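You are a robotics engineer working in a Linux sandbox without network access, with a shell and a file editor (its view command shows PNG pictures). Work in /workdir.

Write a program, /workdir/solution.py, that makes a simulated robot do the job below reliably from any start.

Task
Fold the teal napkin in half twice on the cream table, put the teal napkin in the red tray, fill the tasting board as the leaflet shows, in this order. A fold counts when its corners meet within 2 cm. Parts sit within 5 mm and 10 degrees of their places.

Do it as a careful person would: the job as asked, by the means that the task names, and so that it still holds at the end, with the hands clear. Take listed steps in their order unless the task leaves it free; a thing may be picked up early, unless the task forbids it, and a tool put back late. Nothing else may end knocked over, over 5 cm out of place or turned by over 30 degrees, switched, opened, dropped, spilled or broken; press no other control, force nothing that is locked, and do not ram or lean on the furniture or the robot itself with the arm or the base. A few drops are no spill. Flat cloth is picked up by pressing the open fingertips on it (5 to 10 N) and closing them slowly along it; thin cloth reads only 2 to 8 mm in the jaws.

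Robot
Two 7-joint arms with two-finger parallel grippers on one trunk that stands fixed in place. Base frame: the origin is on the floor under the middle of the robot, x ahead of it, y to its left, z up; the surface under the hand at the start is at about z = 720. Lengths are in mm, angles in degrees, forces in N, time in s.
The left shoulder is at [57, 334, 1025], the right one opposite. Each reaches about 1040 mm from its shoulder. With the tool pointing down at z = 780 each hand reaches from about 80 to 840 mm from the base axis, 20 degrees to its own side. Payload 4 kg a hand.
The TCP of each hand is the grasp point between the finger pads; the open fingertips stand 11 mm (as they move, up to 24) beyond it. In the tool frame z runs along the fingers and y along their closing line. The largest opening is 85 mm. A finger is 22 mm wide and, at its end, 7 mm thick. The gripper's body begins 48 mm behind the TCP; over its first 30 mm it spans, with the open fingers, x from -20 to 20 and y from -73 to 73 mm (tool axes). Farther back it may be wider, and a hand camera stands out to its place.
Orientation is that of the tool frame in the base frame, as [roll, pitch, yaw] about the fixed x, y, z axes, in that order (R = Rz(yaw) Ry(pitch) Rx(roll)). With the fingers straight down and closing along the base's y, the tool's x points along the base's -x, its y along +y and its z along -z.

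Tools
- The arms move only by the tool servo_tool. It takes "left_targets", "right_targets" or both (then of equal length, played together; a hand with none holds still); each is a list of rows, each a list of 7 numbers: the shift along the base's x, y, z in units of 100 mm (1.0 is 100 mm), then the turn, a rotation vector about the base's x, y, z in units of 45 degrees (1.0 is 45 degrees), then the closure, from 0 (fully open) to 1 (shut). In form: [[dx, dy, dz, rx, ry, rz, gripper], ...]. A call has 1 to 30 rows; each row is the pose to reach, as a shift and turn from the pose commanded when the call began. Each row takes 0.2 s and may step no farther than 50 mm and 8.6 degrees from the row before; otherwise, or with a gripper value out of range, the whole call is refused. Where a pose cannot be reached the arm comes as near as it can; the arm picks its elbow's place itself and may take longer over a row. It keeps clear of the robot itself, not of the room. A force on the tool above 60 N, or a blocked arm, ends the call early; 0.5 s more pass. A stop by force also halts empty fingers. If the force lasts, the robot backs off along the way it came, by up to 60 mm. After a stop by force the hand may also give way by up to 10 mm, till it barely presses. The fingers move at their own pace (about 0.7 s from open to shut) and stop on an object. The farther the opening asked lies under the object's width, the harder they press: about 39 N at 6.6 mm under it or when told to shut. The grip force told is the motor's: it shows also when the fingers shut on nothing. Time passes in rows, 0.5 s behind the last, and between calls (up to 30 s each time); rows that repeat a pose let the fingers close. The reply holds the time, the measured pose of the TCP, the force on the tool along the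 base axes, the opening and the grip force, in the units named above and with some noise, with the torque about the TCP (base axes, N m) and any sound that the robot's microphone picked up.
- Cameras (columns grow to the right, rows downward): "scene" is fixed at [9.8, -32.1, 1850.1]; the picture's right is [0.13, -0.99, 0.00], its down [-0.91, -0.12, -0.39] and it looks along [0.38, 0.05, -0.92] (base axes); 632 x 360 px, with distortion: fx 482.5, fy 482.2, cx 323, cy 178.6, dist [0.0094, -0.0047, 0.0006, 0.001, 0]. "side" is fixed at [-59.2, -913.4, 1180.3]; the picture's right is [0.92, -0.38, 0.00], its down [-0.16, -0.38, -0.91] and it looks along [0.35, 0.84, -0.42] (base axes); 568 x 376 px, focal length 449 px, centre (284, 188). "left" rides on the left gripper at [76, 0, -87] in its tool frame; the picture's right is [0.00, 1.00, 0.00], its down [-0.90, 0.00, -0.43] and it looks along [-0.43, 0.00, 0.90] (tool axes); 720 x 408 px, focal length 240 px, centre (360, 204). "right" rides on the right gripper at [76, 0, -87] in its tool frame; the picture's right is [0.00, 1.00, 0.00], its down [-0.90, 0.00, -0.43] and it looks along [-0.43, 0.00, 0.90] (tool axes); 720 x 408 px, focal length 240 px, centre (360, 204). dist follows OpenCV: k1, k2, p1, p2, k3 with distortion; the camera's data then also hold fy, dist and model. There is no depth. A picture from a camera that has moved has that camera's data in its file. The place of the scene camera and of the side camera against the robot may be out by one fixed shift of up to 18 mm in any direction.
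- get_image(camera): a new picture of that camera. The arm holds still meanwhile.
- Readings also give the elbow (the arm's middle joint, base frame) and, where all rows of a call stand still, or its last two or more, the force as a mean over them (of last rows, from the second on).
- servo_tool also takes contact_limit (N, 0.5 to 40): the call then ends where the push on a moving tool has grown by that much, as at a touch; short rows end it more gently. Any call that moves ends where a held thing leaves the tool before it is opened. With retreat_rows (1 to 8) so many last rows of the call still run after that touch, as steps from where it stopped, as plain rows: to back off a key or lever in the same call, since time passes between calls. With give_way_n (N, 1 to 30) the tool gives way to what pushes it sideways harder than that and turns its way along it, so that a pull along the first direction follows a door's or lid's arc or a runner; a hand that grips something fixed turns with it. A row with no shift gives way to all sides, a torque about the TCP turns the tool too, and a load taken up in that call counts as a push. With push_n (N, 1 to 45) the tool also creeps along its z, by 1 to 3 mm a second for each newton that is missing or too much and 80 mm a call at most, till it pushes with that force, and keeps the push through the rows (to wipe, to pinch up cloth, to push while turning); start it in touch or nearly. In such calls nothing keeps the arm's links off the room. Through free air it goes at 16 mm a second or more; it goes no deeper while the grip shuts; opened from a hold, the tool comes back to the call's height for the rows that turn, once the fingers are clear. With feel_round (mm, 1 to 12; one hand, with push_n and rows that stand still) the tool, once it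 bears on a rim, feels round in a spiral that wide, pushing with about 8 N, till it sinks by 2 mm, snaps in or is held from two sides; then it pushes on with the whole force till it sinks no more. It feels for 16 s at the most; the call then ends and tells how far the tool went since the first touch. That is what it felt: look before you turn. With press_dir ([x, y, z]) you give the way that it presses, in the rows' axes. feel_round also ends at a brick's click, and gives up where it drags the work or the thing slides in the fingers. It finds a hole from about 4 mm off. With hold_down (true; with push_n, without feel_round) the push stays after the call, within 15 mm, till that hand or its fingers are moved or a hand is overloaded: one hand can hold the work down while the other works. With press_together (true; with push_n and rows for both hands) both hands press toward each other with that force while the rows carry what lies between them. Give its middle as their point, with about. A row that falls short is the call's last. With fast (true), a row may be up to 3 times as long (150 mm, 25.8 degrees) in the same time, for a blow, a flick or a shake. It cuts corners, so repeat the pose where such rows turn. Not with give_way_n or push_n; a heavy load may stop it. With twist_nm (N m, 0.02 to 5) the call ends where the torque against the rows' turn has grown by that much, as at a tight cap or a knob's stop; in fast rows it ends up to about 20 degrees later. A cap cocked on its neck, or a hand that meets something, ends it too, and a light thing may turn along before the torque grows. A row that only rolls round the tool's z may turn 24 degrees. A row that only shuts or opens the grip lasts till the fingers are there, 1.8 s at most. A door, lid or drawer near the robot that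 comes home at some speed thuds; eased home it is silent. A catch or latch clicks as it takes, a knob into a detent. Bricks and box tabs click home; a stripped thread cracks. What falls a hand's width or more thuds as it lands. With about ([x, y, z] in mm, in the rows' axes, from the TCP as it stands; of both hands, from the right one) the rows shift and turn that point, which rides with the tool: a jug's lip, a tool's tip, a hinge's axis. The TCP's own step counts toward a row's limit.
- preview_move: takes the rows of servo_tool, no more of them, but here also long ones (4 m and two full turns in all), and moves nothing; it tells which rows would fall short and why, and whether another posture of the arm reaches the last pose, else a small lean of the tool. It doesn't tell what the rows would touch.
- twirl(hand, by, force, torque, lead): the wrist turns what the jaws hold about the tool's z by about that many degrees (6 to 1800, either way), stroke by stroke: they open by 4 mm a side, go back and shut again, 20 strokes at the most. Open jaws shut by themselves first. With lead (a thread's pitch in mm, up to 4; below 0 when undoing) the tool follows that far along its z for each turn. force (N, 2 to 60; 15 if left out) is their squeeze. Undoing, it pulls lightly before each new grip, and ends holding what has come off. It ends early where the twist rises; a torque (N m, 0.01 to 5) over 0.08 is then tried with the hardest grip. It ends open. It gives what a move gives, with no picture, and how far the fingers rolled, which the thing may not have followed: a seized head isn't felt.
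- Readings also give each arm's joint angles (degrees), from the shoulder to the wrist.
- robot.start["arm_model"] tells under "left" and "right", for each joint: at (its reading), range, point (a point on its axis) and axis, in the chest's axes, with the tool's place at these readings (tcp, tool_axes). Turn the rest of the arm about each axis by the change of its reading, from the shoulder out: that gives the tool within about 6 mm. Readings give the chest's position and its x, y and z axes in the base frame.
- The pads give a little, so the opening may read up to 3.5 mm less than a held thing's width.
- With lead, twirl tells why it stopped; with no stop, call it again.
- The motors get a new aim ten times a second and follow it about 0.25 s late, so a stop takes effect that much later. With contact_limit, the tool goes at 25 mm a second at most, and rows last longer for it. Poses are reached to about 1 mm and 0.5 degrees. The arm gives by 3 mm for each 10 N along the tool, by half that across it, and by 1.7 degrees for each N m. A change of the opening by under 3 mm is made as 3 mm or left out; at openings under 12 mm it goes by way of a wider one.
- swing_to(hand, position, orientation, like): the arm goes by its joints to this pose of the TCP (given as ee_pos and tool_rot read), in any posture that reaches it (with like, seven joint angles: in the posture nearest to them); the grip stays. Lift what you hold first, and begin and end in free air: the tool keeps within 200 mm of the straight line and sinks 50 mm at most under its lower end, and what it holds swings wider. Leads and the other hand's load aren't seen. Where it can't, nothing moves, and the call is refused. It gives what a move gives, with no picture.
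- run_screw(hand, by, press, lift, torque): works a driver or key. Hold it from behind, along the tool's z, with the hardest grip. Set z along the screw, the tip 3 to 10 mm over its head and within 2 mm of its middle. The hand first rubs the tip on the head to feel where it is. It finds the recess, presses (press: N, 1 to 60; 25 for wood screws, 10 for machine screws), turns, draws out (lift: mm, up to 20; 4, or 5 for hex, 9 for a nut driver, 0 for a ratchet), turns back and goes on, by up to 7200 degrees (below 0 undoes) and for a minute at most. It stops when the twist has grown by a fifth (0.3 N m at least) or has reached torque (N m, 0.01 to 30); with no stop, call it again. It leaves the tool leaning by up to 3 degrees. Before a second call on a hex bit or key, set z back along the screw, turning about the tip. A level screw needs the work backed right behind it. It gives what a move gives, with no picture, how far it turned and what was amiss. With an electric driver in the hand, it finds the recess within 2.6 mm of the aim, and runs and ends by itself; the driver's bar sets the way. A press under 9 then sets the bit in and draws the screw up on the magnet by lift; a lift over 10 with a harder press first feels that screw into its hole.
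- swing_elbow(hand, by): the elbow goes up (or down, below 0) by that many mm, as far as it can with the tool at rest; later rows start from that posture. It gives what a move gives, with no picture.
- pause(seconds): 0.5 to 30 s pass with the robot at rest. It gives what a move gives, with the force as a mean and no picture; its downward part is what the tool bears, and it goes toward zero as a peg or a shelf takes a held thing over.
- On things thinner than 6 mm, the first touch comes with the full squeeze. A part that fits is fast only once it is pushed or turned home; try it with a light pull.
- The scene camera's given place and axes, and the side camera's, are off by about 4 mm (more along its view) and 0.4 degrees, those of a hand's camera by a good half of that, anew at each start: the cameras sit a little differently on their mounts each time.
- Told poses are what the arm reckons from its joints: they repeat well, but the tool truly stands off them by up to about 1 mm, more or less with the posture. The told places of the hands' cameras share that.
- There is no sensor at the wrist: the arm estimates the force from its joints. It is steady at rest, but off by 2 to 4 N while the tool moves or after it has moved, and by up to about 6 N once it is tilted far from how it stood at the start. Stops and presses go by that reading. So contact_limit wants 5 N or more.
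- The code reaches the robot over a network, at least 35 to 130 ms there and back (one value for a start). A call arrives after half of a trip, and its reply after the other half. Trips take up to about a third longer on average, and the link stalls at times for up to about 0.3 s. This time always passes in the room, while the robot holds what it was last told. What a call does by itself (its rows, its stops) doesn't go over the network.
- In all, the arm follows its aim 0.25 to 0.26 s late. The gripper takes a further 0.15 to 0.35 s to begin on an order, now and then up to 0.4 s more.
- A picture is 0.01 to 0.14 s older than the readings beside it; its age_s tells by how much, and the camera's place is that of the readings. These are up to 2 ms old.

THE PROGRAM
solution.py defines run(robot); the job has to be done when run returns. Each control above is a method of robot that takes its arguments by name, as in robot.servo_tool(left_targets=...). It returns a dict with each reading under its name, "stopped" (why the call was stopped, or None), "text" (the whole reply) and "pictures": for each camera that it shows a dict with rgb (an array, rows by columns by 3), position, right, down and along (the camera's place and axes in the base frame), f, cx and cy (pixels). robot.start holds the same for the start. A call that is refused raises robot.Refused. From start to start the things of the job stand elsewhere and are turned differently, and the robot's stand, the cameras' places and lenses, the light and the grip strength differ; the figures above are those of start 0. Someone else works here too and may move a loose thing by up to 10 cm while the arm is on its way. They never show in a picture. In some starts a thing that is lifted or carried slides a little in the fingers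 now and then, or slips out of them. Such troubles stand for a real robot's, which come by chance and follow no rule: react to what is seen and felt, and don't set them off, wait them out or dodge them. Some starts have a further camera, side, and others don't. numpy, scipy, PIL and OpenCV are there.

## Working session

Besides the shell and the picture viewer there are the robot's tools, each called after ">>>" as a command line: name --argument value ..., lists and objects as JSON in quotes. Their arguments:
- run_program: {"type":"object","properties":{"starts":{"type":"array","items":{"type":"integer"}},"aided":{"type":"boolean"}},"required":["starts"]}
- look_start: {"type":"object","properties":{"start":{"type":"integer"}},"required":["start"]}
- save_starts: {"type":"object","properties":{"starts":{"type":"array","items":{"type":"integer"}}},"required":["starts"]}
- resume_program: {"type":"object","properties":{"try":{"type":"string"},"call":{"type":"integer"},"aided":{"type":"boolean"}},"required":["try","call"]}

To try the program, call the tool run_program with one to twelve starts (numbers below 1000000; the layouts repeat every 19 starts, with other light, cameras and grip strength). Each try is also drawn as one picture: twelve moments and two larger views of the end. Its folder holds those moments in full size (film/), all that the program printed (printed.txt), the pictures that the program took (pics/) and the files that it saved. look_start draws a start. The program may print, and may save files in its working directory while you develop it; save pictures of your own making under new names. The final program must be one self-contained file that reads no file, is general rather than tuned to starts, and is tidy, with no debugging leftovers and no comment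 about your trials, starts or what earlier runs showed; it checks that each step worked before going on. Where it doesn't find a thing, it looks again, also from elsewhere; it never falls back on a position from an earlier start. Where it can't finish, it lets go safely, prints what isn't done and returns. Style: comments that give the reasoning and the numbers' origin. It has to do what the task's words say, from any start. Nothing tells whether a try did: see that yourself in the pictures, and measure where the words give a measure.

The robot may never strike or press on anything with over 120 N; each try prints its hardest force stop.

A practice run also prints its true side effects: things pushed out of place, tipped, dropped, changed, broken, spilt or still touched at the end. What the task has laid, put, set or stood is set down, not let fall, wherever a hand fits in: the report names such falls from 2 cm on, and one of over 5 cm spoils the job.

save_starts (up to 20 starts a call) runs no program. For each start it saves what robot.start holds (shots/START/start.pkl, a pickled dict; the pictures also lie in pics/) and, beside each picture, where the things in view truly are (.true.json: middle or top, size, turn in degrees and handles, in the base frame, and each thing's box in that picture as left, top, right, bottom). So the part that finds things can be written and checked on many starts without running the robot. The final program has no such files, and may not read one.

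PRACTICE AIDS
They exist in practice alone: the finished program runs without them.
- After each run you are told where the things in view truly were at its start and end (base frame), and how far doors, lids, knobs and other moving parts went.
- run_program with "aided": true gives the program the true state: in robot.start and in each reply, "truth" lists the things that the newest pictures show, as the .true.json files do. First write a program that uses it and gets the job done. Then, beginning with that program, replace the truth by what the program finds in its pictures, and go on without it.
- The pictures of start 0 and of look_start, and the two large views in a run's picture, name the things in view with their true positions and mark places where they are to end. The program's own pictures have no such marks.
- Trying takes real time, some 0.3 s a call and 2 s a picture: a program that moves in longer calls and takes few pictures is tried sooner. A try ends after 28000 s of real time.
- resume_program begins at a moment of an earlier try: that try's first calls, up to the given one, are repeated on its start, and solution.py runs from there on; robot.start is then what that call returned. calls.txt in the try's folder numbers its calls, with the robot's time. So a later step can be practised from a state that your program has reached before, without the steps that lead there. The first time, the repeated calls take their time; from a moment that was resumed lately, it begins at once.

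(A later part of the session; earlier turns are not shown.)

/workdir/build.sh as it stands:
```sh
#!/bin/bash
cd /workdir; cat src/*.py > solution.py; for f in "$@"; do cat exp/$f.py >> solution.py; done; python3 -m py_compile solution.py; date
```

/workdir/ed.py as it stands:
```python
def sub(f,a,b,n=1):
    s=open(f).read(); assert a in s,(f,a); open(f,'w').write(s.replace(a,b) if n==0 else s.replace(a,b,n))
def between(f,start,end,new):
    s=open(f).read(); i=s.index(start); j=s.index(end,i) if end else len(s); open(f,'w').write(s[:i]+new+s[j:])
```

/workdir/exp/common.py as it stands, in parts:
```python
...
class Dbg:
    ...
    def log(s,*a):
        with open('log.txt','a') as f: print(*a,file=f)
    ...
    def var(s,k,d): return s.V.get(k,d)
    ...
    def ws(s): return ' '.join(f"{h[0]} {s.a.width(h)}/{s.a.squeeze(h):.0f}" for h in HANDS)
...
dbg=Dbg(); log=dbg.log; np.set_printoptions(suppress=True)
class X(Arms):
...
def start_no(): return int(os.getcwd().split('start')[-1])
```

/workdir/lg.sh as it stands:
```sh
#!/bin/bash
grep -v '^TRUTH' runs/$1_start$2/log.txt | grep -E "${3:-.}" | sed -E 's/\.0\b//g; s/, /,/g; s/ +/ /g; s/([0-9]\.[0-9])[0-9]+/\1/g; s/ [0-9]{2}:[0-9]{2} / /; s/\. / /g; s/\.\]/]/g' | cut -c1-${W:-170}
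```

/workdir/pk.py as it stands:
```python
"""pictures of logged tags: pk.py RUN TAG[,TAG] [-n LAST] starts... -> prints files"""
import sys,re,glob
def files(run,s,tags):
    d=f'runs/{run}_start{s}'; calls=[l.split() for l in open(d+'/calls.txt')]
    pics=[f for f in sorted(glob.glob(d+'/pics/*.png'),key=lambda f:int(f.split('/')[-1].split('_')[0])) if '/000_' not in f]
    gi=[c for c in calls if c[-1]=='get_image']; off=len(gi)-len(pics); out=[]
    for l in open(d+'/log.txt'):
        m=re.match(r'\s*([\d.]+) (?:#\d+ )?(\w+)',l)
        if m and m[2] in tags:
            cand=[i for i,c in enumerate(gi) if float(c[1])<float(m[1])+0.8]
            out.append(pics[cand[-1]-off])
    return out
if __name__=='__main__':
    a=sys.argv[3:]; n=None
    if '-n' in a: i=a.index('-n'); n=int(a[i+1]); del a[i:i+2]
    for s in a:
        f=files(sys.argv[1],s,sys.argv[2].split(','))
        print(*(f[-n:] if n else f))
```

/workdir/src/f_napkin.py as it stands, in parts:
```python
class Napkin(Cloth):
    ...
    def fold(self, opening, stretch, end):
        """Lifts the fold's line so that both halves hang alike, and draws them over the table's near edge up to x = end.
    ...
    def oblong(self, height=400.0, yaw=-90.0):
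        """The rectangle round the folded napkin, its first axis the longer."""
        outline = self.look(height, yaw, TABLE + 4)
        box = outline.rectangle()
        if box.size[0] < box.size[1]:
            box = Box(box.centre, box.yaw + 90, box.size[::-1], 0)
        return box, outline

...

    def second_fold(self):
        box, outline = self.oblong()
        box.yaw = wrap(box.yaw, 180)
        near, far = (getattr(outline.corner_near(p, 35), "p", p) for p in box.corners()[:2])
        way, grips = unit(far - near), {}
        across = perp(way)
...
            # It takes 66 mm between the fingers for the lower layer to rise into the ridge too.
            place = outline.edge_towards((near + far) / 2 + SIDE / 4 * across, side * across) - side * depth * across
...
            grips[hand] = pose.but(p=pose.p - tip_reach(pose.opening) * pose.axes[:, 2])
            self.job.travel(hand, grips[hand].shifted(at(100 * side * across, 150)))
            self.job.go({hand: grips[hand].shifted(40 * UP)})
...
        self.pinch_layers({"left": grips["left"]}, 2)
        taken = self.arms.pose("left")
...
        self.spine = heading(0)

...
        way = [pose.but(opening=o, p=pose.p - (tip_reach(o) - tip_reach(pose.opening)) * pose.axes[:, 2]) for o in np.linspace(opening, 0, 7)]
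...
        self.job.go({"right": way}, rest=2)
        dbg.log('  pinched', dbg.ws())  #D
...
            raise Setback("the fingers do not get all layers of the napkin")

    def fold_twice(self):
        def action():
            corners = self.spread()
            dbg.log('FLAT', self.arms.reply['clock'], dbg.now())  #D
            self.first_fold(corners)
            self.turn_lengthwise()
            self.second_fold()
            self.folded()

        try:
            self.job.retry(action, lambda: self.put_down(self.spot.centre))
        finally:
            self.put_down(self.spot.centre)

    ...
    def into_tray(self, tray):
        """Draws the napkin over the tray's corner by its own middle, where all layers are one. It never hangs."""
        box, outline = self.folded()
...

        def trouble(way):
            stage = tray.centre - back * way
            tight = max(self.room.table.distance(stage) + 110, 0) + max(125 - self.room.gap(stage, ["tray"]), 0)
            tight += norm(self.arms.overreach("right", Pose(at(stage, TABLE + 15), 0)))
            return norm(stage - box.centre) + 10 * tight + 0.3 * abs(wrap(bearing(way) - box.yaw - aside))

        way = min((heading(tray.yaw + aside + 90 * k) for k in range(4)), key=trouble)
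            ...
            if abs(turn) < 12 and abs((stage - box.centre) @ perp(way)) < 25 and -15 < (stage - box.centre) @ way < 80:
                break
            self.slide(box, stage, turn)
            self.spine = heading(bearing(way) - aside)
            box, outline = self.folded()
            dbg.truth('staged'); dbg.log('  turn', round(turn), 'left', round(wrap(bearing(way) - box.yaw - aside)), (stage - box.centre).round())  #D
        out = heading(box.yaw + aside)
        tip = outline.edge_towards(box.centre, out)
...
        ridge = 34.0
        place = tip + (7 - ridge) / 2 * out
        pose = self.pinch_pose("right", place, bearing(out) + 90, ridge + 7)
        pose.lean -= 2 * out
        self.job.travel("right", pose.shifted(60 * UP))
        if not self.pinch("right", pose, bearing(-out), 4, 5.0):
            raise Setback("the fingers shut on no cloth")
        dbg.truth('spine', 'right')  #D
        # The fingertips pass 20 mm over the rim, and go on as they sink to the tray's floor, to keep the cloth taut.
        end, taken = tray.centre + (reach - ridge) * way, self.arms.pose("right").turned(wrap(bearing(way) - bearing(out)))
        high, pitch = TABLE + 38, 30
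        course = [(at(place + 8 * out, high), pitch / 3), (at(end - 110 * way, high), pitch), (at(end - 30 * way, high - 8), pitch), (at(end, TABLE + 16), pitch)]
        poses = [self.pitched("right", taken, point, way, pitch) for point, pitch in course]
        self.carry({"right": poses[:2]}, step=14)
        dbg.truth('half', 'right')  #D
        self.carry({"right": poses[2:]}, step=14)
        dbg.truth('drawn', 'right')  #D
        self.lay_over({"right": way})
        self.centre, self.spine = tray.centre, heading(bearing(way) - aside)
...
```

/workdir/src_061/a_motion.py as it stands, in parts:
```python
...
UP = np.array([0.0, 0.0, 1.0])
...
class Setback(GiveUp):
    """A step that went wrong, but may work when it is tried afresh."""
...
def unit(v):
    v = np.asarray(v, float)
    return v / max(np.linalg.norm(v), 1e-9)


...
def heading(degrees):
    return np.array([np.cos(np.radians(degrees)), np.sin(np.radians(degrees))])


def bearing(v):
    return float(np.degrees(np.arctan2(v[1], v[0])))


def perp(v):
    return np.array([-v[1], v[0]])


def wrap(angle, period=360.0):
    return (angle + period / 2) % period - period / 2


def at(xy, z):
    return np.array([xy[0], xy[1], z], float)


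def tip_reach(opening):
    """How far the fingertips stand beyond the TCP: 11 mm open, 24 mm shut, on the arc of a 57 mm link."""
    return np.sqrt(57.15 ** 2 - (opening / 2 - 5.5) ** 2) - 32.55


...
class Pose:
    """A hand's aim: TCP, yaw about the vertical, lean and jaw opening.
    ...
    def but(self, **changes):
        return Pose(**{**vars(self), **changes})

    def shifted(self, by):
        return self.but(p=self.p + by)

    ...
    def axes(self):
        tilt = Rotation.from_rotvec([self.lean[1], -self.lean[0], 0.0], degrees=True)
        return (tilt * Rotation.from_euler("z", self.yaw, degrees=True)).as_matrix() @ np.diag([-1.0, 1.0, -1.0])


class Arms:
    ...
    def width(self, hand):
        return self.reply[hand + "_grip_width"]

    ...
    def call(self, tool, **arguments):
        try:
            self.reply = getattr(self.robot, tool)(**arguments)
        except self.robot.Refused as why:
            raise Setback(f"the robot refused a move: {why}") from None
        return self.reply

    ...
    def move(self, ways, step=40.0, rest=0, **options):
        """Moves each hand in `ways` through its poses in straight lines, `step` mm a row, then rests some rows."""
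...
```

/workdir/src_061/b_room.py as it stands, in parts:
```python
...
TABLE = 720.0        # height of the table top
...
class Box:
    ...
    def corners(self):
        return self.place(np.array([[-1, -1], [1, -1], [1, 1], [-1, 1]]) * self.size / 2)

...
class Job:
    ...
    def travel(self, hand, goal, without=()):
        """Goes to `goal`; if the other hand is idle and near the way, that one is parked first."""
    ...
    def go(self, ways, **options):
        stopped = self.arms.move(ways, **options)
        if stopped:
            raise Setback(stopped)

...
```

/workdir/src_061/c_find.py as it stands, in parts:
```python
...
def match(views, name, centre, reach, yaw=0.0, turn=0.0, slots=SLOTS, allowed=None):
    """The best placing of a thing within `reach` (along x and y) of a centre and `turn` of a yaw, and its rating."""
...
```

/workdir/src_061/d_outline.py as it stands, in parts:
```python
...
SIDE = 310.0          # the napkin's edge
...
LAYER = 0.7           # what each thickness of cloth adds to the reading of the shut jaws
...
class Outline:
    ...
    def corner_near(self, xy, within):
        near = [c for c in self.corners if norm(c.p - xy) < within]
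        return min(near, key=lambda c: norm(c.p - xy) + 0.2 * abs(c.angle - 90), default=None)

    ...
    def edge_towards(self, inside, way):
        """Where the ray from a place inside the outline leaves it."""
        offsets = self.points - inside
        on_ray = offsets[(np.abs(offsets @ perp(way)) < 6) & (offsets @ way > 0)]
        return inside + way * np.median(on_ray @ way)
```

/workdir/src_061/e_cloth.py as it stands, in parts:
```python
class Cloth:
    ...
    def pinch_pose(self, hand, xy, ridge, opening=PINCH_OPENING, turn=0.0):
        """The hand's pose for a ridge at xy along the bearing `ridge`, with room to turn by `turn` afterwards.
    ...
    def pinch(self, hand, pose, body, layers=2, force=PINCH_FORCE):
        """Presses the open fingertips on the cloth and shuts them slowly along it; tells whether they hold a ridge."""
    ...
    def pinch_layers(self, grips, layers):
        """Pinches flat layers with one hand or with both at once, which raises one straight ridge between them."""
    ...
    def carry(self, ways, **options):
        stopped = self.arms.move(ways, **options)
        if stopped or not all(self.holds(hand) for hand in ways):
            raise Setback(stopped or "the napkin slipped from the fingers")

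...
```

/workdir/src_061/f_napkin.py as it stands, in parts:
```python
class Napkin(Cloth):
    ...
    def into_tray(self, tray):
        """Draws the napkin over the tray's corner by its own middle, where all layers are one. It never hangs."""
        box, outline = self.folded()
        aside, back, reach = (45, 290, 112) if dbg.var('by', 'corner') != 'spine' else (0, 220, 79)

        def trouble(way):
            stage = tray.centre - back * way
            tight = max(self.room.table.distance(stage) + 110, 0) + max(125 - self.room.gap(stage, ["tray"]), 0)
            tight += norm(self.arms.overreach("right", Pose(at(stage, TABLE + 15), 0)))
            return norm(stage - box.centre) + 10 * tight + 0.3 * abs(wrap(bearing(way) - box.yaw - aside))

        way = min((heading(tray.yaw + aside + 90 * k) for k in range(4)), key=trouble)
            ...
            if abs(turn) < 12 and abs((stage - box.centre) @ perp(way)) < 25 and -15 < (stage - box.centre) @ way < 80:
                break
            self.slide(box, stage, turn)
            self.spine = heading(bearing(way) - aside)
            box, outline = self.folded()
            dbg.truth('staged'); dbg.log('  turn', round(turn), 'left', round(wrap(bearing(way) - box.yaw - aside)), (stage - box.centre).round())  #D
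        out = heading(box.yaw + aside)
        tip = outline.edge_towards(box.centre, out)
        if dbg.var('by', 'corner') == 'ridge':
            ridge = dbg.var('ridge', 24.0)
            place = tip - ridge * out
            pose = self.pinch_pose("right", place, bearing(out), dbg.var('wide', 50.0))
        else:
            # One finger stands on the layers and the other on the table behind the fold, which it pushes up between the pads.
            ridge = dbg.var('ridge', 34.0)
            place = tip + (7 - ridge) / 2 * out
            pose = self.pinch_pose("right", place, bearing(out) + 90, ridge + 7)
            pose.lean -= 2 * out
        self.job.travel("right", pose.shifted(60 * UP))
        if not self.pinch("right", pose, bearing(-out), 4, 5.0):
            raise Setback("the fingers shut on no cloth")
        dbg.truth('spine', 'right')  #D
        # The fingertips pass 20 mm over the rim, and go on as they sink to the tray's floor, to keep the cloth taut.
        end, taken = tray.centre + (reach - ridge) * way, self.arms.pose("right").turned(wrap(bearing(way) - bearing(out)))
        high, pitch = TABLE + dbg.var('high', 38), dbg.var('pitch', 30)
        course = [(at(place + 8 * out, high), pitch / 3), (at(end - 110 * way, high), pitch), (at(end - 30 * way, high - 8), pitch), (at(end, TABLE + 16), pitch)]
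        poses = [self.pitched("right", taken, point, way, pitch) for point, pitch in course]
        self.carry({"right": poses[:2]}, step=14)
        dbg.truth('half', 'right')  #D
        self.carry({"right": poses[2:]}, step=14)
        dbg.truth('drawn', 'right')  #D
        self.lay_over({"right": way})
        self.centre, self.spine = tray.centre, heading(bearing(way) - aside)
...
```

```bash
cd /workdir && cp -r src src_061 && python3 - <<'E'
from ed import *
f='src/f_napkin.py'
between(f,"    def second_fold(self):","    def fold_twice(self):",'''    def second_fold(self):
        box, outline = self.oblong()
        box.yaw = wrap(box.yaw, 180)
        near, far = (getattr(outline.corner_near(p, 35), "p", p) for p in box.corners()[:2])
        way, grips = unit(far - near), {}
        across = perp(way)
        for hand, side, depth, lean in (("right", -1, 60, 15), ("left", 1, 21, 21)):
            # The hands are only 8 cm apart, so their cameras face outwards and they lean away from each other.
            # It takes 66 mm between the fingers for the lower layer to rise into the ridge too.
            place = outline.edge_towards((near + far) / 2 + SIDE / 4 * across, side * across) - side * depth * across
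            pose = Pose(at(place, TABLE + 11 * np.sin(np.radians(lean))), bearing(way) + side * 270, -lean * side * across, 66.0)
            grips[hand] = pose.but(p=pose.p - tip_reach(pose.opening) * pose.axes[:, 2])
            self.job.travel(hand, grips[hand].shifted(at(100 * side * across, 150)))
            self.job.go({hand: grips[hand].shifted(40 * UP)})
        # Pressed and pinched at the loose hems, the lower layer rucks up beside a finger and ends short.
        # So the left hand, where the layers are one, lifts both into a tent, and the right shuts on that without
        # pressing: first where it is high, which draws the ridge on to the hems, and then at the hems.
        self.pinch_layers({"left": grips["left"]}, 2)
        taken = self.arms.pose("left")
        self.carry({"left": taken.shifted(25 * UP)}, step=8)
        self.bite(grips["right"].shifted(4 * UP), 66.0)
        now = self.arms.pose("right").but(opening=50.0).shifted(4 * UP)
        self.job.go({"right": [now] * 3 + [now.shifted(10 * UP)]}, step=15)
        self.bite(grips["right"].shifted(at(-40 * across, 4)), 50.0)
        self.carry({"left": taken.shifted(4 * UP)}, step=8)
        self.fold(66.0, 5, max(self.room.near_edge + 191, 480))
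        self.spine = heading(0)

    def bite(self, pose, opening):
        """Shuts the right hand slowly on a standing ridge, with the fingertips staying where they are in `pose`."""
        way = [pose.but(opening=o, p=pose.p - (tip_reach(o) - tip_reach(pose.opening)) * pose.axes[:, 2]) for o in np.linspace(opening, 0, 7)]
        self.job.go({"right": [way[0].shifted(12 * UP), way[0]]}, step=15)
        self.job.go({"right": way}, rest=2)
        dbg.log('  pinched', dbg.ws())  #D
        if self.arms.width("right") < 2 * LAYER + 0.6:
            raise Setback("the fingers do not get all layers of the napkin")

''')
sub(f,"aside, back, reach = (45, 290, 112) if dbg.var('by', 'corner') != 'spine' else (0, 220, 79)","aside, back, reach = 45, 290, 112")
between(f,"        if dbg.var('by', 'corner') == 'ridge':",'        self.job.travel("right", pose.shifted(60 * UP))\n        if not self.pinch("right", pose, bearing(-out)','''        # One finger stands on the layers and the other on the table behind the corner, which it pushes up between the pads.
        ridge = 34.0
        place = tip + (7 - ridge) / 2 * out
        pose = self.pinch_pose("right", place, bearing(out) + 90, ridge + 7)
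        pose.lean -= 2 * out
''')
sub(f,"TABLE + dbg.var('high', 38), dbg.var('pitch', 30)","TABLE + 38, 30")
E
grep -n "pinched" runs/061_start57/log.txt; python3 ss.py 057 76 79 81 84
```

```text
6:  pinched l 3.2/19 r 66.4/0
8:  pinched l 3.2/19 r 2.8/16
11:  pinched l 3.2/19 r 4.0/18
13:371.0 #23 pinched [[572, -235, 727], [325, -219, 729], [321, -222, 724], [576, -235, 721]] d 248 7 255 7 x 251 252 top 760.0 open 0.4
76 
  71 look(0.20)[131 55 121 148] R34:1.5 fan(0.48)x440/49 L46:2.0 hem tent(0.55)x403/97 R46:2.0 !the napkin's corner is no longer where it  
  171 look(0.58)[288 291 196 292] R34:1.5 fan(0.31)x394/18 L46:1.5 hem tent(0.31)x417/21 !no second corner shows 
  254 look(0.30)[122 300 308 112] R34:1.5 fan(0.46)x443/32 L34:1.5 tip tent(0.49)x444/21 !.0 ['left hand out of reach, approached as !the arm fell short of its aim !.1 ['left hand out of reach, approached as 
  354 look(0.48)[297 287 305 302] R34:2.0 fan(0.35)x432/74 L34:2.0 tip tent(0.47)x436/8 !.2 ['left hand out of reach, approached as !the arm fell short of its aim 
  441 look(0.48)[302 284 286 309] R34:0.0 R44:2.0 fan(0.50)x72/402 L46:2.0 hem tent(0.51)x65/375 L46:2.0 flat False -1.0 trailed[286 313 279 299] 
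  559 look(0.96)[308 310 294 301] !
79 
  104 look(0.25)[108 99 202 151] R34:1.9 fan(0.28)x341/133 !the first grip was not on a corner 
  168 look(0.25)[173 187 58 293] R34:1.6 fan(0.31)x327/137 L34:2.9 tip tent(0.45)x326/12 L46:1.6 flat False -1.0 !the arm fell short of its aim 
  293 look(0.92)[306 296 295 302] !the arm fell short of its aim 
  311 look(0.92)[306 296 299 302] !vo_tool stopped in row 1 (right hand): the !stopped in row 1 (right hand): the force o 
  324 look(0.93)[307 300 296 304] !the arm fell short of its aim 
  348 look(0.95)[305 307 311 295] pulled[313 310 295 279] 
  399 look(0.92)[310 302 297 276] !the arm fell short of its aim 
  421 look(0.92)[306 305 303 272] !the arm fell short of its aim 
  444 look(0.90)[305 302 301 267] R46:1.9 !.4 ['left hand out of reach, approached as !the arm fell short of its aim !.9 ['left hand out of reach, approached as 
  486 look(0.89)[300 304 301 270] !
81 
  100 look(0.22)[89 100 182 166] R34:2.0 fan(0.54)x420/34 L34:2.4 tip tent(0.49)x438/17 L46:2.0 flat False -1.0 trailed[297 290 294 224] 
  235 look(0.92)[298 304 294 238] R46:2.0 L46:1.2 flat True 1.0 !vo_tool stopped in row 29 (left hand): the !stopped in row 29 (left hand): the held th 
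  293 look(0.15)[55 51 113 114] R34:1.6 fan(0.37)x206/72 !the first grip was not on a corner 
  344 look(0.29)[151 142 77 182] R34:1.6 fan(0.30)x390/40 L34:2.0 tip tent(0.39)x403/26 !no second corner shows 
  438 look(0.40)[290 262 267 285] R34:2.0 fan(0.38)x421/33 L34:28.8 tip !vo_tool stopped in row 11 (left hand): the !stopped in row 11 (left hand): the held th 
  520 look(0.16)[92 51 51 73] !
84 
  101 look(0.23)[108 75 150 140] R34:1.9 fan(0.38)x392/70 L34:1.9 tip tent(0.54)x422/33 L46:1.9 flat False -1.0 trailed[298 284 267 273] 
  237 look(0.56)[300 304 278 276] R46:2.4 L46:1.9 flat True 1.0 !.4 ['left hand out of reach, approached as !the arm fell short of its aim !.1 ['left hand out of reach, approached as 
  310 look(0.50)[89 278 128 259] R34:0.0 R44:1.9 fan(0.60)x19/412 L46:1.9 hem tent(0.59)x104/398 R46:2.4 L46:2.9 flat True -1.0 trailed[303 283 279 302] 
  502 look(0.93)[303 278 297 308] !
```

```bash
cd /workdir && W=190 ./lg.sh 057 79 'found tray|spot|SETB|STOP|look|fan|tent|trailed|TEXT' | head -50; ls runs/057_start79/ runs/057_start79/pics | head -150 | tr '\n' ' '
```

```text
 found tray 0.9 [ 441 -414] err [1.3 1.3] -0.1
 found tray 0.9 [ 441 -414] err [0.9 0.9] -0.2
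 found tray 0.9 [ 441 -414] err [1.3 1.3] 0.1
 found tray 9.0 [ 441 -414] err [1.1 1.1] 0.1
spot [ 450 -150]
 found tray 0.9 [ 442 -413] err [1.6 1.6] -0.4
 found tray 0.8 [ 446 -485] err [ 4.2 10.4] -0.4
104.4 #50 look [[497,-67,723],[520,-173,721],[522,-272,721],[367,-143,721]] d 108 99 202 151 x 207 156 top 781 open 0.2
152.4 #65 fan [[445,-533,789],[414,-369,721],[503,-204,722],[463,-246,729]] d 180 187 58 294 x 341 133 top 799 open 0.2
SETBACK the first grip was not on a corner
167.9 #71 look [[454,-538,726],[416,-369,721],[503,-204,722],[463,-245,729]] d 173 187 58 293 x 338 133 top 773 open 0.2
206.5 #85 fan [[413,-212,726],[343,-325,725],[445,-532,784],[478,-301,725]] d 133 238 241 110 x 327 137 top 784 open 0.2
250.7 #100 tent [[486,-59,725],[350,-158,732],[525,-380,769],[349,-153,721]] d 168 285 291 166 x 326 12 top 769 open 0.4
SETBACK the arm fell short of its aim
293.4 #118 look [[588,30,722],[284,-2,728],[302,-297,750],[596,-272,734]] d 306 296 295 302 x 435 413 top 750 open 0.8
SETBACK the arm fell short of its aim
310.6 #125 look [[588,30,722],[284,-2,728],[298,-297,742],[596,-272,737]] d 306 296 299 302 x 438 413 top 746 open 0.8
STOP servo_tool stopped in row 1 (right hand): the force on the tool passed its limit at 60 N (the readings are from after the stop); the commanded pose is now the measured one
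SETBACK stopped in row 1 (right hand): the force on the tool passed its limit at 60 N (the readings are from after the stop); the commanded pose is now the measured one
323.9 #131 look [[588,30,722],[283,-2,727],[300,-301,743],[595,-273,738]] d 307 300 296 304 x 439 413 top 746 open 0.8
SETBACK the arm fell short of its aim
347.7 #138 look [[568,18,722],[265,-17,726],[286,-323,737],[593,-276,734]] d 305 307 311 295 x 443 418 top 744 open 0.9
398.9 #162 look [[583,-10,722],[273,-13,724],[304,-312,748],[599,-285,735]] d 310 302 297 276 x 412 425 top 748 open 0.8
SETBACK the arm fell short of its aim
421.4 #169 look [[565,-25,722],[259,-34,724],[280,-338,743],[580,-296,735]] d 306 305 303 272 x 424 414 top 745 open 0.8
SETBACK the arm fell short of its aim
443.7 #176 look [[549,-30,721],[244,-47,724],[270,-347,743],[567,-296,735]] d 305 302 301 267 x 423 408 top 745 open 0.8
TEXT 467.4 ['left hand out of reach,approached as far as the arm can: row 3 (row 3: the arm would meet the other arm; short by 18 mm and 7 degrees)[[103,226,1430],[294,-81,1270]]']
SETBACK the arm fell short of its aim
TEXT 468.9 ['left hand out of reach,approached as far as the arm can: row 1 (row 1: the arm would meet the other arm; short by 39 mm and 0 degrees)[[104,226,1430],[294,-81,1270]]']
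486.3 #191 look [[550,-28,721],[250,-44,725],[270,-347,743],[567,-297,735]] d 300 304 301 270 x 425 406 top 746 open 0.8
runs/057_start79/: calls.txt film film.png log.txt pics printed.txt solution.py  runs/057_start79/pics: 000_left.json 000_left.png 000_right.json 000_right.png 000_scene.json 000_scene.png 000_side.json 000_side.png 004_left.json 004_left.png 005_right.json 005_right.png 008_left.json 008_left.png 009_right.json 009_right.png 012_right.json 012_right.png 016_right.json 016_right.png 018_left.json 018_left.png 022_left.json 022_left.png 025_left.json 025_left.png 027_left.json 027_left.png 033_right.json 033_right.png 043_right.json 043_right.png 047_left.json 047_left.png 061_left.json 061_left.png 065_right.json 065_right.png 067_right.json 067_right.png 079_scene.json 079_scene.png 084_left.json 084_left.png 092_right.json 092_right.png 094_right.json 094_right.png 104_scene.json 104_scene.png 109_left.json 109_left.png 111_left.json 111_left.png 121_scene.json 121_scene.png 127_left.json 127_left.png 129_left.json 129_left.png 137_scene.json 137_scene.png 145_right.json 145_right.png 147_right.json 147_right.png 155_right.json 155_right.png 162_right.json 162_right.png 170_right.json 170_right.png 191_scene.json 191_scene.png 196_right.json 196_right.png 204_right.json 204_right.png 212_right.json 212_right.png 215_right.json 215_right.png 229_right.json 229_right.png 
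```

```bash
cd /workdir && cd runs/057_start79/pics && python3 /workdir/mont.py 3 480 043_right.png 065_right.png 079_scene.png 092_right.png 104_scene.png 121_scene.png 137_scene.png 145_right.png 162_right.png; cd /workdir; cat mont.py; ls view | head
```

```text
import sys,cv2,numpy as np,glob
def mont(files,out,cols=2,w=640):
    ims=[]
    for f in files:
        im=cv2.imread(f) if isinstance(f,str) else f
        im=cv2.resize(im,(w,int(im.shape[0]*w/im.shape[1])),interpolation=cv2.INTER_AREA)
        if isinstance(f,str): cv2.putText(im,f.split('/')[-1][:-4],(4,14),0,0.45,(0,0,255),1)
        ims.append(im)
    h=max(i.shape[0] for i in ims)
    ims=[np.pad(i,((0,h-i.shape[0]),(0,0),(0,0))) for i in ims]
    while len(ims)%cols: ims.append(ims[0]*0)
    cv2.imwrite(out,np.vstack([np.hstack(ims[k:k+cols]) for k in range(0,len(ims),cols)]))
if __name__=='__main__':
    mont(sys.argv[3:],'/workdir/view/m.png',int(sys.argv[1]),int(sys.argv[2]))
a.png
m.png
m0.png
m1.png
m2.png
m3.png
```

View /workdir/view/m.png

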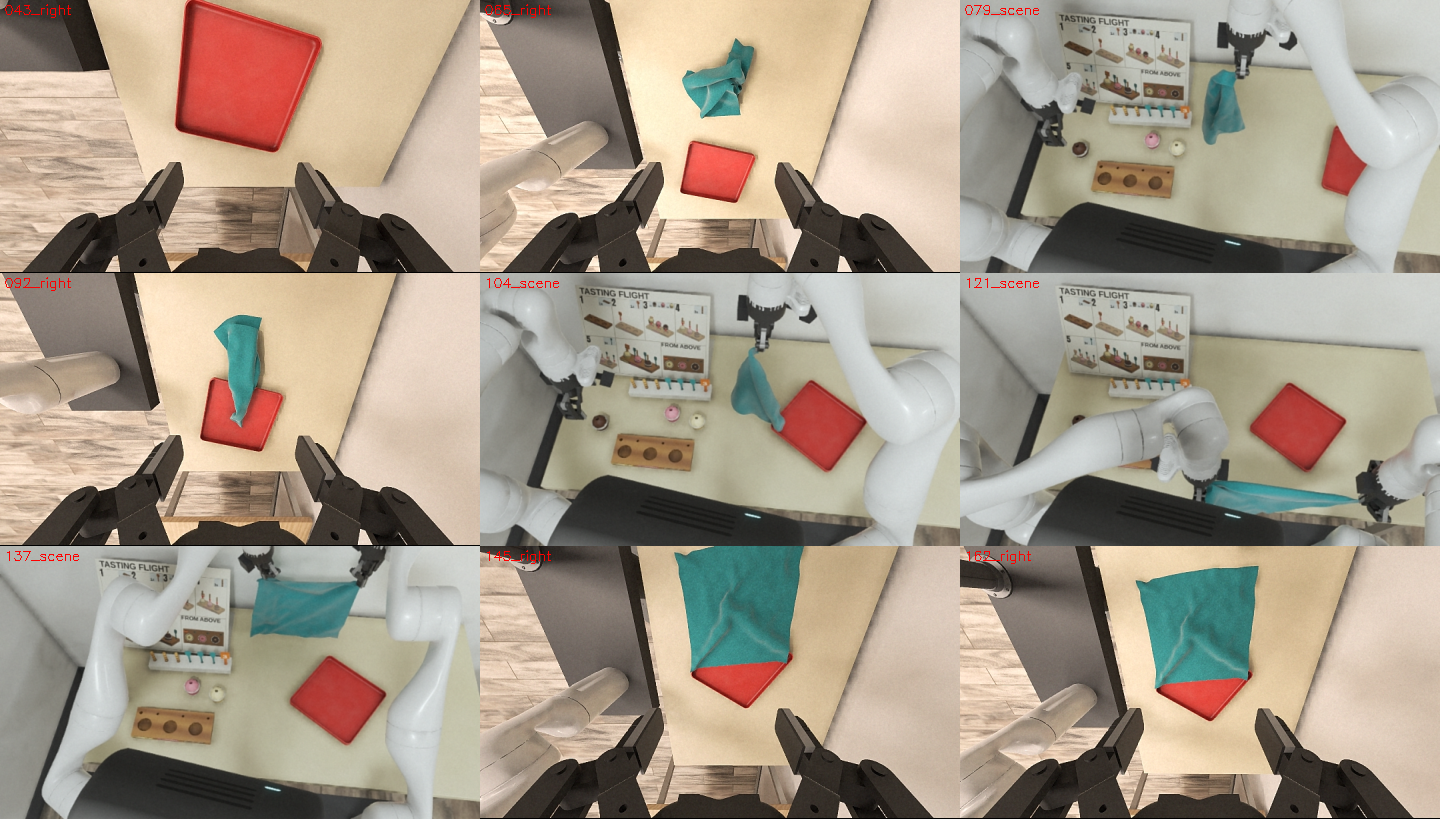

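```bash
cd /workdir && python3 mont.py 4 360 $(python3 pk.py 057 look,hang,fan,tent,trailed 81 | cut -d' ' -f1-20); python3 pk.py 057 look,hang,fan,tent,trailed 81 | wc -w
```

```text
20
```

View /workdir/view/m.png

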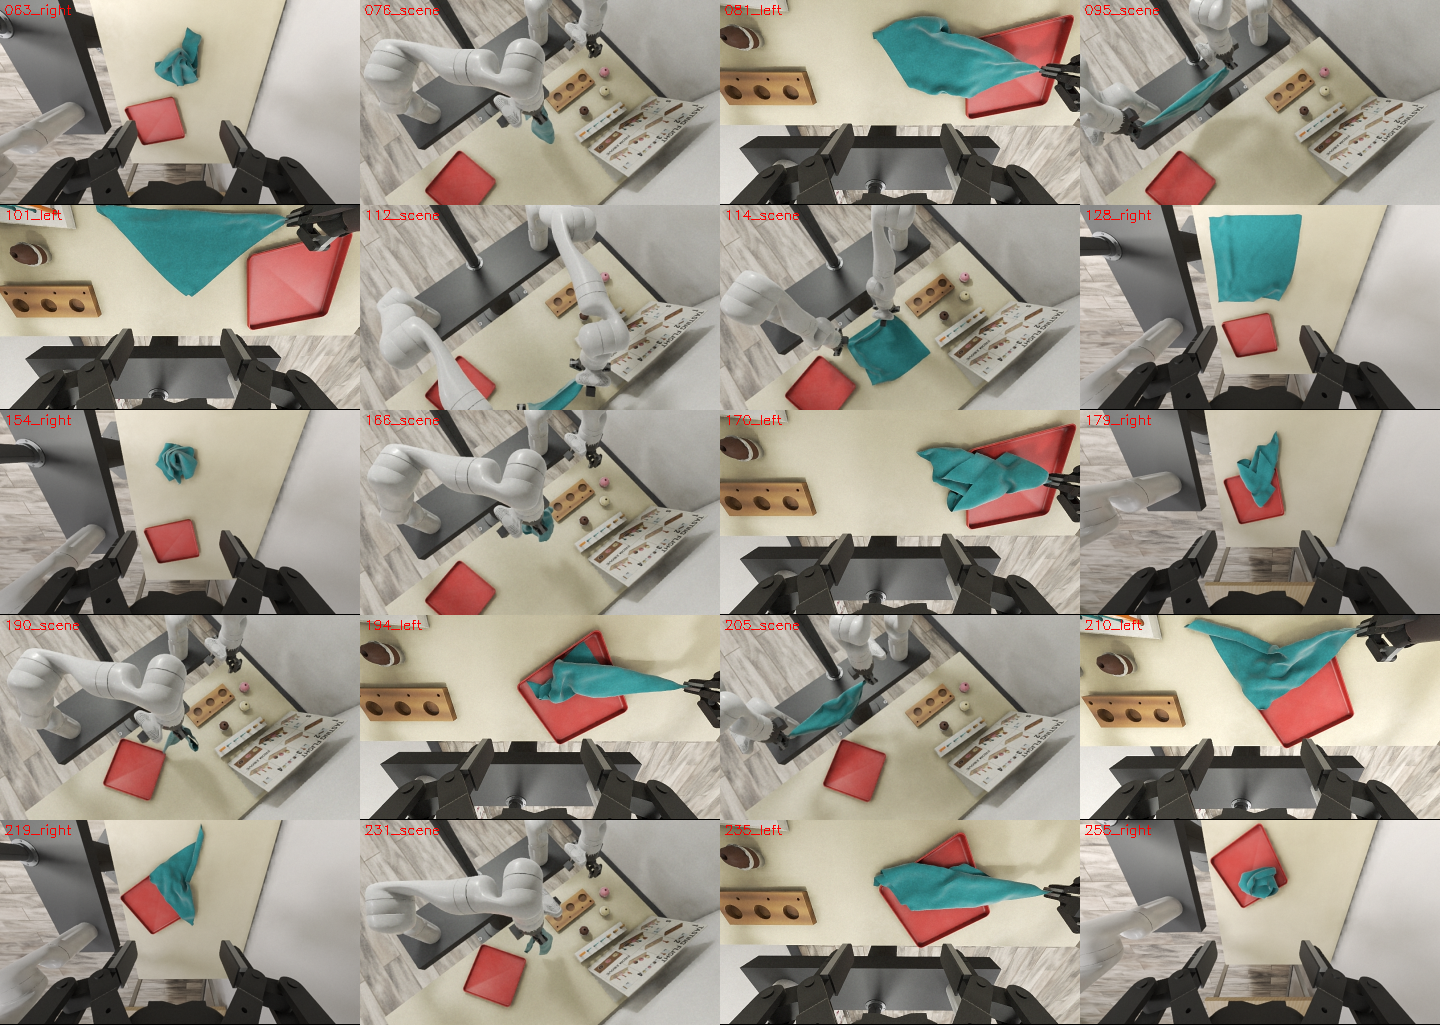

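```bash
cd /workdir && grep -h "TEXT" runs/057_start{76,84}/log.txt | cut -c1-260; W=200 ./lg.sh 057 76 | sed -n '/^ *7[0-9].* look/,/171/p' | head -24; grep -l swing_elbow runs/*/calls.txt | head; grep -h "SETBACK" runs/04[0-9]_*/log.txt runs/05[0-9]_*/log.txt | sed 's/[0-9]\+/N/g' | cut -c1-80 | sort | uniq -c | sort -rn
```

```text
TEXT 324.0 ['left hand out of reach, approached as far as the arm can: row 3 (row 3: the arm would meet the other arm; short by 17.0 mm and 0.0 degrees)[[211.0, 63.0, 1313.0], [348.0, -318.0, 1332.0]]']
TEXT 328.1 ['left hand out of reach, approached as far as the arm can: row 1 (row 1: the arm would meet the other arm; short by 10.0 mm and 0.0 degrees)[[343.0, 101.0, 1237.0], [348.0, -318.0, 1332.0]]']
TEXT 421.2 ['left hand out of reach, approached as far as the arm can: row 2 (row 2: the arm would meet the other arm; short by 27.0 mm and 1.0 degrees)[[222.0, 85.0, 1326.0], [354.0, -293.0, 1324.0]]']
TEXT 296.4 ['left hand out of reach, approached as far as the arm can: row 10 (row 10: the arm would meet the other arm; short by 16.0 mm and 0.0 degrees)[[210.0, 230.0, 1405.0], [274.0, -210.0, 1366.0]]']
TEXT 298.1 ['left hand out of reach, approached as far as the arm can: row 1 (row 1: the arm would meet the other arm; short by 7.0 mm and 0.0 degrees)[[209.0, 231.0, 1406.0], [299.0, -241.0, 1360.0]]']
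70.7 #35 look [[496,-26,721],[551,-143,739],[553,-195,721],[437,-162,721]] d 131 55 121 148 x 178 117 top 778 open 0.2
 area 0.2 True [183.2 147.3] [([496,-23],66,[57,54],5),([392,-155],93,[84,79],4),([553,-197],92,[24,34],4),([558,-103],122,[24,34],2),([556,-63],107,[49,24],2)]
 pinch right [505 -40 744.4] -60 [ 0 -0] op 34 w 1.5 36.4
94.3 #45 hang [[445,-88,1166],[463,-106,891],[450,-33,745],[433,-36,880]] d 276 164 136 291 x 425 77 top 1166 open 0.1
105.7 #49 fan [[445,-534,787],[429,-333,723],[428,-99,721],[469,-305,721]] d 212 234 210 240 x 440 49 top 787 open 0.4
 area 0.4 True [147.7 462 ] [([428,-96],84,[108,108],3,428),([351,-172],117,[323,107],0,365),([433,-565],41,[34,322],1,72)]
 pinch left [ 471 -169.2 742.9] 221 [ 0 -0] op 46 w 2 37.1
 hem 1 [108 108] span 324
122.8 #57 hang [[176,-378,1033],[143,-196,791],[184,-23,959],[160,-140,834]] d 305 245 173 311 x 363 73 top 1036 open 0.2
136.6 #62 tent [[529,-378,749],[284,-209,722],[495,23,721],[348,-136,721]] d 299 314 217 303 x 403 97 top 749 open 0.5
 area 0.5 True [315.8 296 ] [([495,24],87,[304,54],2,390),([281,-208],95,[228,253],3,292),([533,-367],58,[49,108],4,19),([536,-17],121,[33,119],1,347)]
 pinch right [ 316.1 -204.3 743.1] -173 [0 0] op 46 w 2 25
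SETBACK the napkin's corner is no longer where it was
171.1 #80 look [[497,-387,735],[275,-204,728],[440,36,721],[347,-137,721]] d 288 291 196 292 x 427 99 top 745 open 0.5
     34 SETBACK the arm fell short of its aim
     25 SETBACK no second corner shows
     15 SETBACK the first grip was not on a corner
      9 SETBACK the spoon would not go into its hole
      8 SETBACK the spoon does not stand in its hole
      7 SETBACK the napkin's corner is no longer where it was
      6 SETBACK the spoon's end is not to be seen
      4 SETBACK stopped in row N (left hand): the held thing left the tool; the commande
      2 SETBACK the hole for the spoon is not to be seen
      2 SETBACK the fingers missed the part
      2 SETBACK no hand can get at the napkin there
      1 SETBACK the fingers shut on no cloth
      1 SETBACK stopped in row N (right hand): the force on the tool passed its limit at
```

```bash
cd /workdir && python3 - <<'E'
import glob,re
# when did things get found away from where they were (someone moved them)?
for f in sorted(glob.glob('runs/04[2-9]_*/log.txt')+glob.glob('runs/05[0-9]_*/log.txt')):
    last={}; out=[]; t=''
    for l in open(f):
        m=re.match(r'\s*([\d.]+) #',l)
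        if m: t=m[1]
        if 'not where' in l or 'no longer' in l: out.append(t+' '+l.strip()[8:50])
    if out: print(f[5:-8],out)
E
cat mock.py | head -120
```

```text
045_start40 ["391.2 the napkin's corner is no longer where it "]
045_start52 ["115.7 the napkin's corner is no longer where it "]
046_start65 ["318.8 the napkin's corner is no longer where it "]
046_start66 ["167.7 the napkin's corner is no longer where it "]
046_start69 ["148.2 the napkin's corner is no longer where it "]
046_start71 ["55.0 the napkin's corner is no longer where it "]
057_start76 ["136.6 the napkin's corner is no longer where it "]
"""Kinematic stand-in for the robot: catches exceptions, refused rows, unreachable poses and hand collisions."""
import sys,pickle,inspect,os,numpy as np,cv2
from scipy.spatial.transform import Rotation as R
import solution as S, tr
class Refused(Exception): pass
class Mock:
    Refused=Refused
    def __init__(s,k):
        s.start=pickle.load(open(f'/workdir/shots/{k}/start.pkl','rb')); s.start['truth']=tr.truth(k); s.r={k:v for k,v in s.start.items() if k!='pictures'}
        s.r['text']=''; s.r['stopped']=None; s.poly=None; s.warn=set(); s.render=None
    def rot(s,h): return R.from_euler('xyz',s.r[h+'_tool_rot'],degrees=True)
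    def put(s,h,p,q): s.r[h+'_ee_pos']=list(p); s.r[h+'_tool_rot']=list(q.as_euler('xyz',degrees=True))
    def swing_to(s,hand,position,orientation,like=None):
        s.put(hand,position,R.from_euler('xyz',orientation,degrees=True)); s.r[hand+'_joint angles']=like[:6]+[90 if hand=='left' else 116]; return dict(s.r)
    def pause(s,seconds): s.r['clock']+=seconds; return dict(s.r)
    def where(s): return '<'.join(f.function for f in inspect.stack(0)[2:12] if f.function not in('call','play','move','go','carry','run','<module>','servo_tool'))
    def servo_tool(s,left_targets=None,right_targets=None,**o):
        T={h:t for h,t in(('left',left_targets),('right',right_targets)) if t}; base={h:(np.array(s.r[h+'_ee_pos']),s.rot(h)) for h in T}
        assert len({len(t) for t in T.values()})==1
        n=len(next(iter(T.values()))); assert 1<=n<=30
        for i in range(n):
            for h,t in T.items():
                p=base[h][0]+100*np.array(t[i][:3]); q=R.from_rotvec(45*np.array(t[i][3:6]),degrees=True)*base[h][1]
                k=3 if o.get('fast') else 1
                if np.linalg.norm(p-s.r[h+'_ee_pos'])>50*k or np.degrees((q*s.rot(h).inv()).magnitude())>8.6*k: raise Refused(f'row {i} too long {h} {p} {s.r[h+"_ee_pos"]}')
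                s.put(h,p,q); w=getattr(s,'part',2) if h=='left' else 2; s.r[h+'_grip_width']=max(85*(1-t[i][6]),w); s.r[h+'_finger_force']=30*(85*(1-t[i][6])<w)
                if h=='left' and t[i][6]<0.02: s.part=2
                d=np.linalg.norm(p-310*q.as_matrix()[:,2]-S.Arms.SHOULDER[h])
                if not 265<d<728: s.note(f'REACH {h} {d:.0f}')
            a=S.dbg.a
            if a is not None:
                P={}
                for h in S.HANDS:
                    old=a.reply; a.reply=s.r; P[h]=a.pose(h); P[h].opening=s.r[h+'_grip_width']; a.reply=old
                g=S.hands_gap(P['left'],P['right'])
                if g<12: s.note(f'HANDS {g:.0f}')
                if getattr(s,'room',None) and s.room.table:
                    for h in T:
                        g=s.room.hand_gap(P[h],[n for n,b in s.room.things.items() if n in S.FLAVOURS+('rack','tray') and b.distance(P[h].p[:2])<(12 if n=='tray' else 0) and not any(f.function in('pinch','trail','iron') for f in inspect.stack(0))]) if s.room.hand_gap(P[h])<2 else 9
                        if g<2: s.note(f'ROOM {h} {g:.0f}')
        if a is not None:
            for h in T:
                e=a.yaw[h]-a.middle_yaw(h,np.array(s.r[h+'_ee_pos']))
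                if abs(e)>163: s.note(f'YAW {h} {e:.0f}')
        s.r['clock']=round(s.r['clock']+0.2*n+0.6,1); return dict(s.r)
    def note(s,t):
        w=s.where(); k=(t.rsplit(' ',1)[0],w)
        if k not in s.warn: s.warn.add(k); print('   ',t,w)
    def get_image(s,camera):
        if camera not in S.HANDS: return {'pictures':{camera:s.start['pictures']['scene']}}
        A=s.rot(camera).as_matrix(); pic=dict(position=s.r[camera+'_ee_pos']+A@[76,0,-87],right=A@[0,1,0],down=A@[-.902,0,-.431],along=A@[-.431,0,.902],f=240,cx=360,cy=204,rgb=np.zeros((408,720,3),np.uint8)+np.uint8([200,190,160]))
        poly=s.render([f.function for f in inspect.stack()]) if s.render else None
        if poly is not None:
            v=S.View(pic); pts=np.concatenate([np.linspace(a,b,40) for a,b in zip(poly,np.roll(poly,-1,0))])
            cv2.fillPoly(pic['rgb'],[np.clip(v.pixels(np.c_[pts,np.full(len(pts),721)]),-3000,3000).astype(np.int32)],(30,125,125))
        return {'pictures':{camera:pic}}
```

```bash
cd /workdir && cat > exp/e12.py <<'E'
def run(robot):
    k=start_no(); a=X(robot)
    def st(tag,h='right'):
        r=a.reply; p=a.pose(h); w=p.p-310*p.axes[:,2]; e=np.array(r[h+'_elbow']); s=a.SHOULDER[h]
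        u=unit(w-s); up=unit(UP-u*u[2]); side=np.cross(up,u)*(1 if h=='left' else -1)
        log(tag,r['clock'],p.p.round(),'elb',e.round(),'swivel',round(np.degrees(np.arctan2((e-s)@side,(e-s)@up))),np.round(r[h+'_joint angles']).astype(int).tolist())
    def go(p,yaw): a.move({'right':Pose(p,yaw)},step=45); st('  go')
    def sw(like):
        p=a.pose('right')
        try: a.call('swing_to',hand='right',position=p.p.tolist(),orientation=a.reply['right_tool_rot'],like=like+[a.reply['right_joint angles'][6]]); st('swing %s'%like)
        except Setback as w: log(w)
    def se(by):
        try: a.call('swing_elbow',hand='right',by=by); st('elbow %d'%by)
        except Setback as w: log(w)
    a.move({'left':Pose([340,330,1050],90)},step=45); st('start')
    go([450,-230,1100],-90)
    if k%3==0:
        se(200); se(-60); se(-60); se(300); sw([50,30,30,90,-15,70]); se(30); se(200); se(-60); se(-60); go([580,-437,900],-90); se(200); se(-60)
        return
    if k%3==1: sw([-45,25,-35,90,15,70])
    for _ in range(2):
        go([400,-60,900],-60); go([445,-88,1190],-170); go([445,-540,900],-170); go([445,-540,1060],-170); go([175,-400,1060],-170); go([580,-437,900],-170); go([175,-270,1070],-220); go([580,-270,900],-220); go([450,-230,1100],-90)
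E
./build.sh common e12
```

```text
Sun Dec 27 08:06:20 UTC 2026
```

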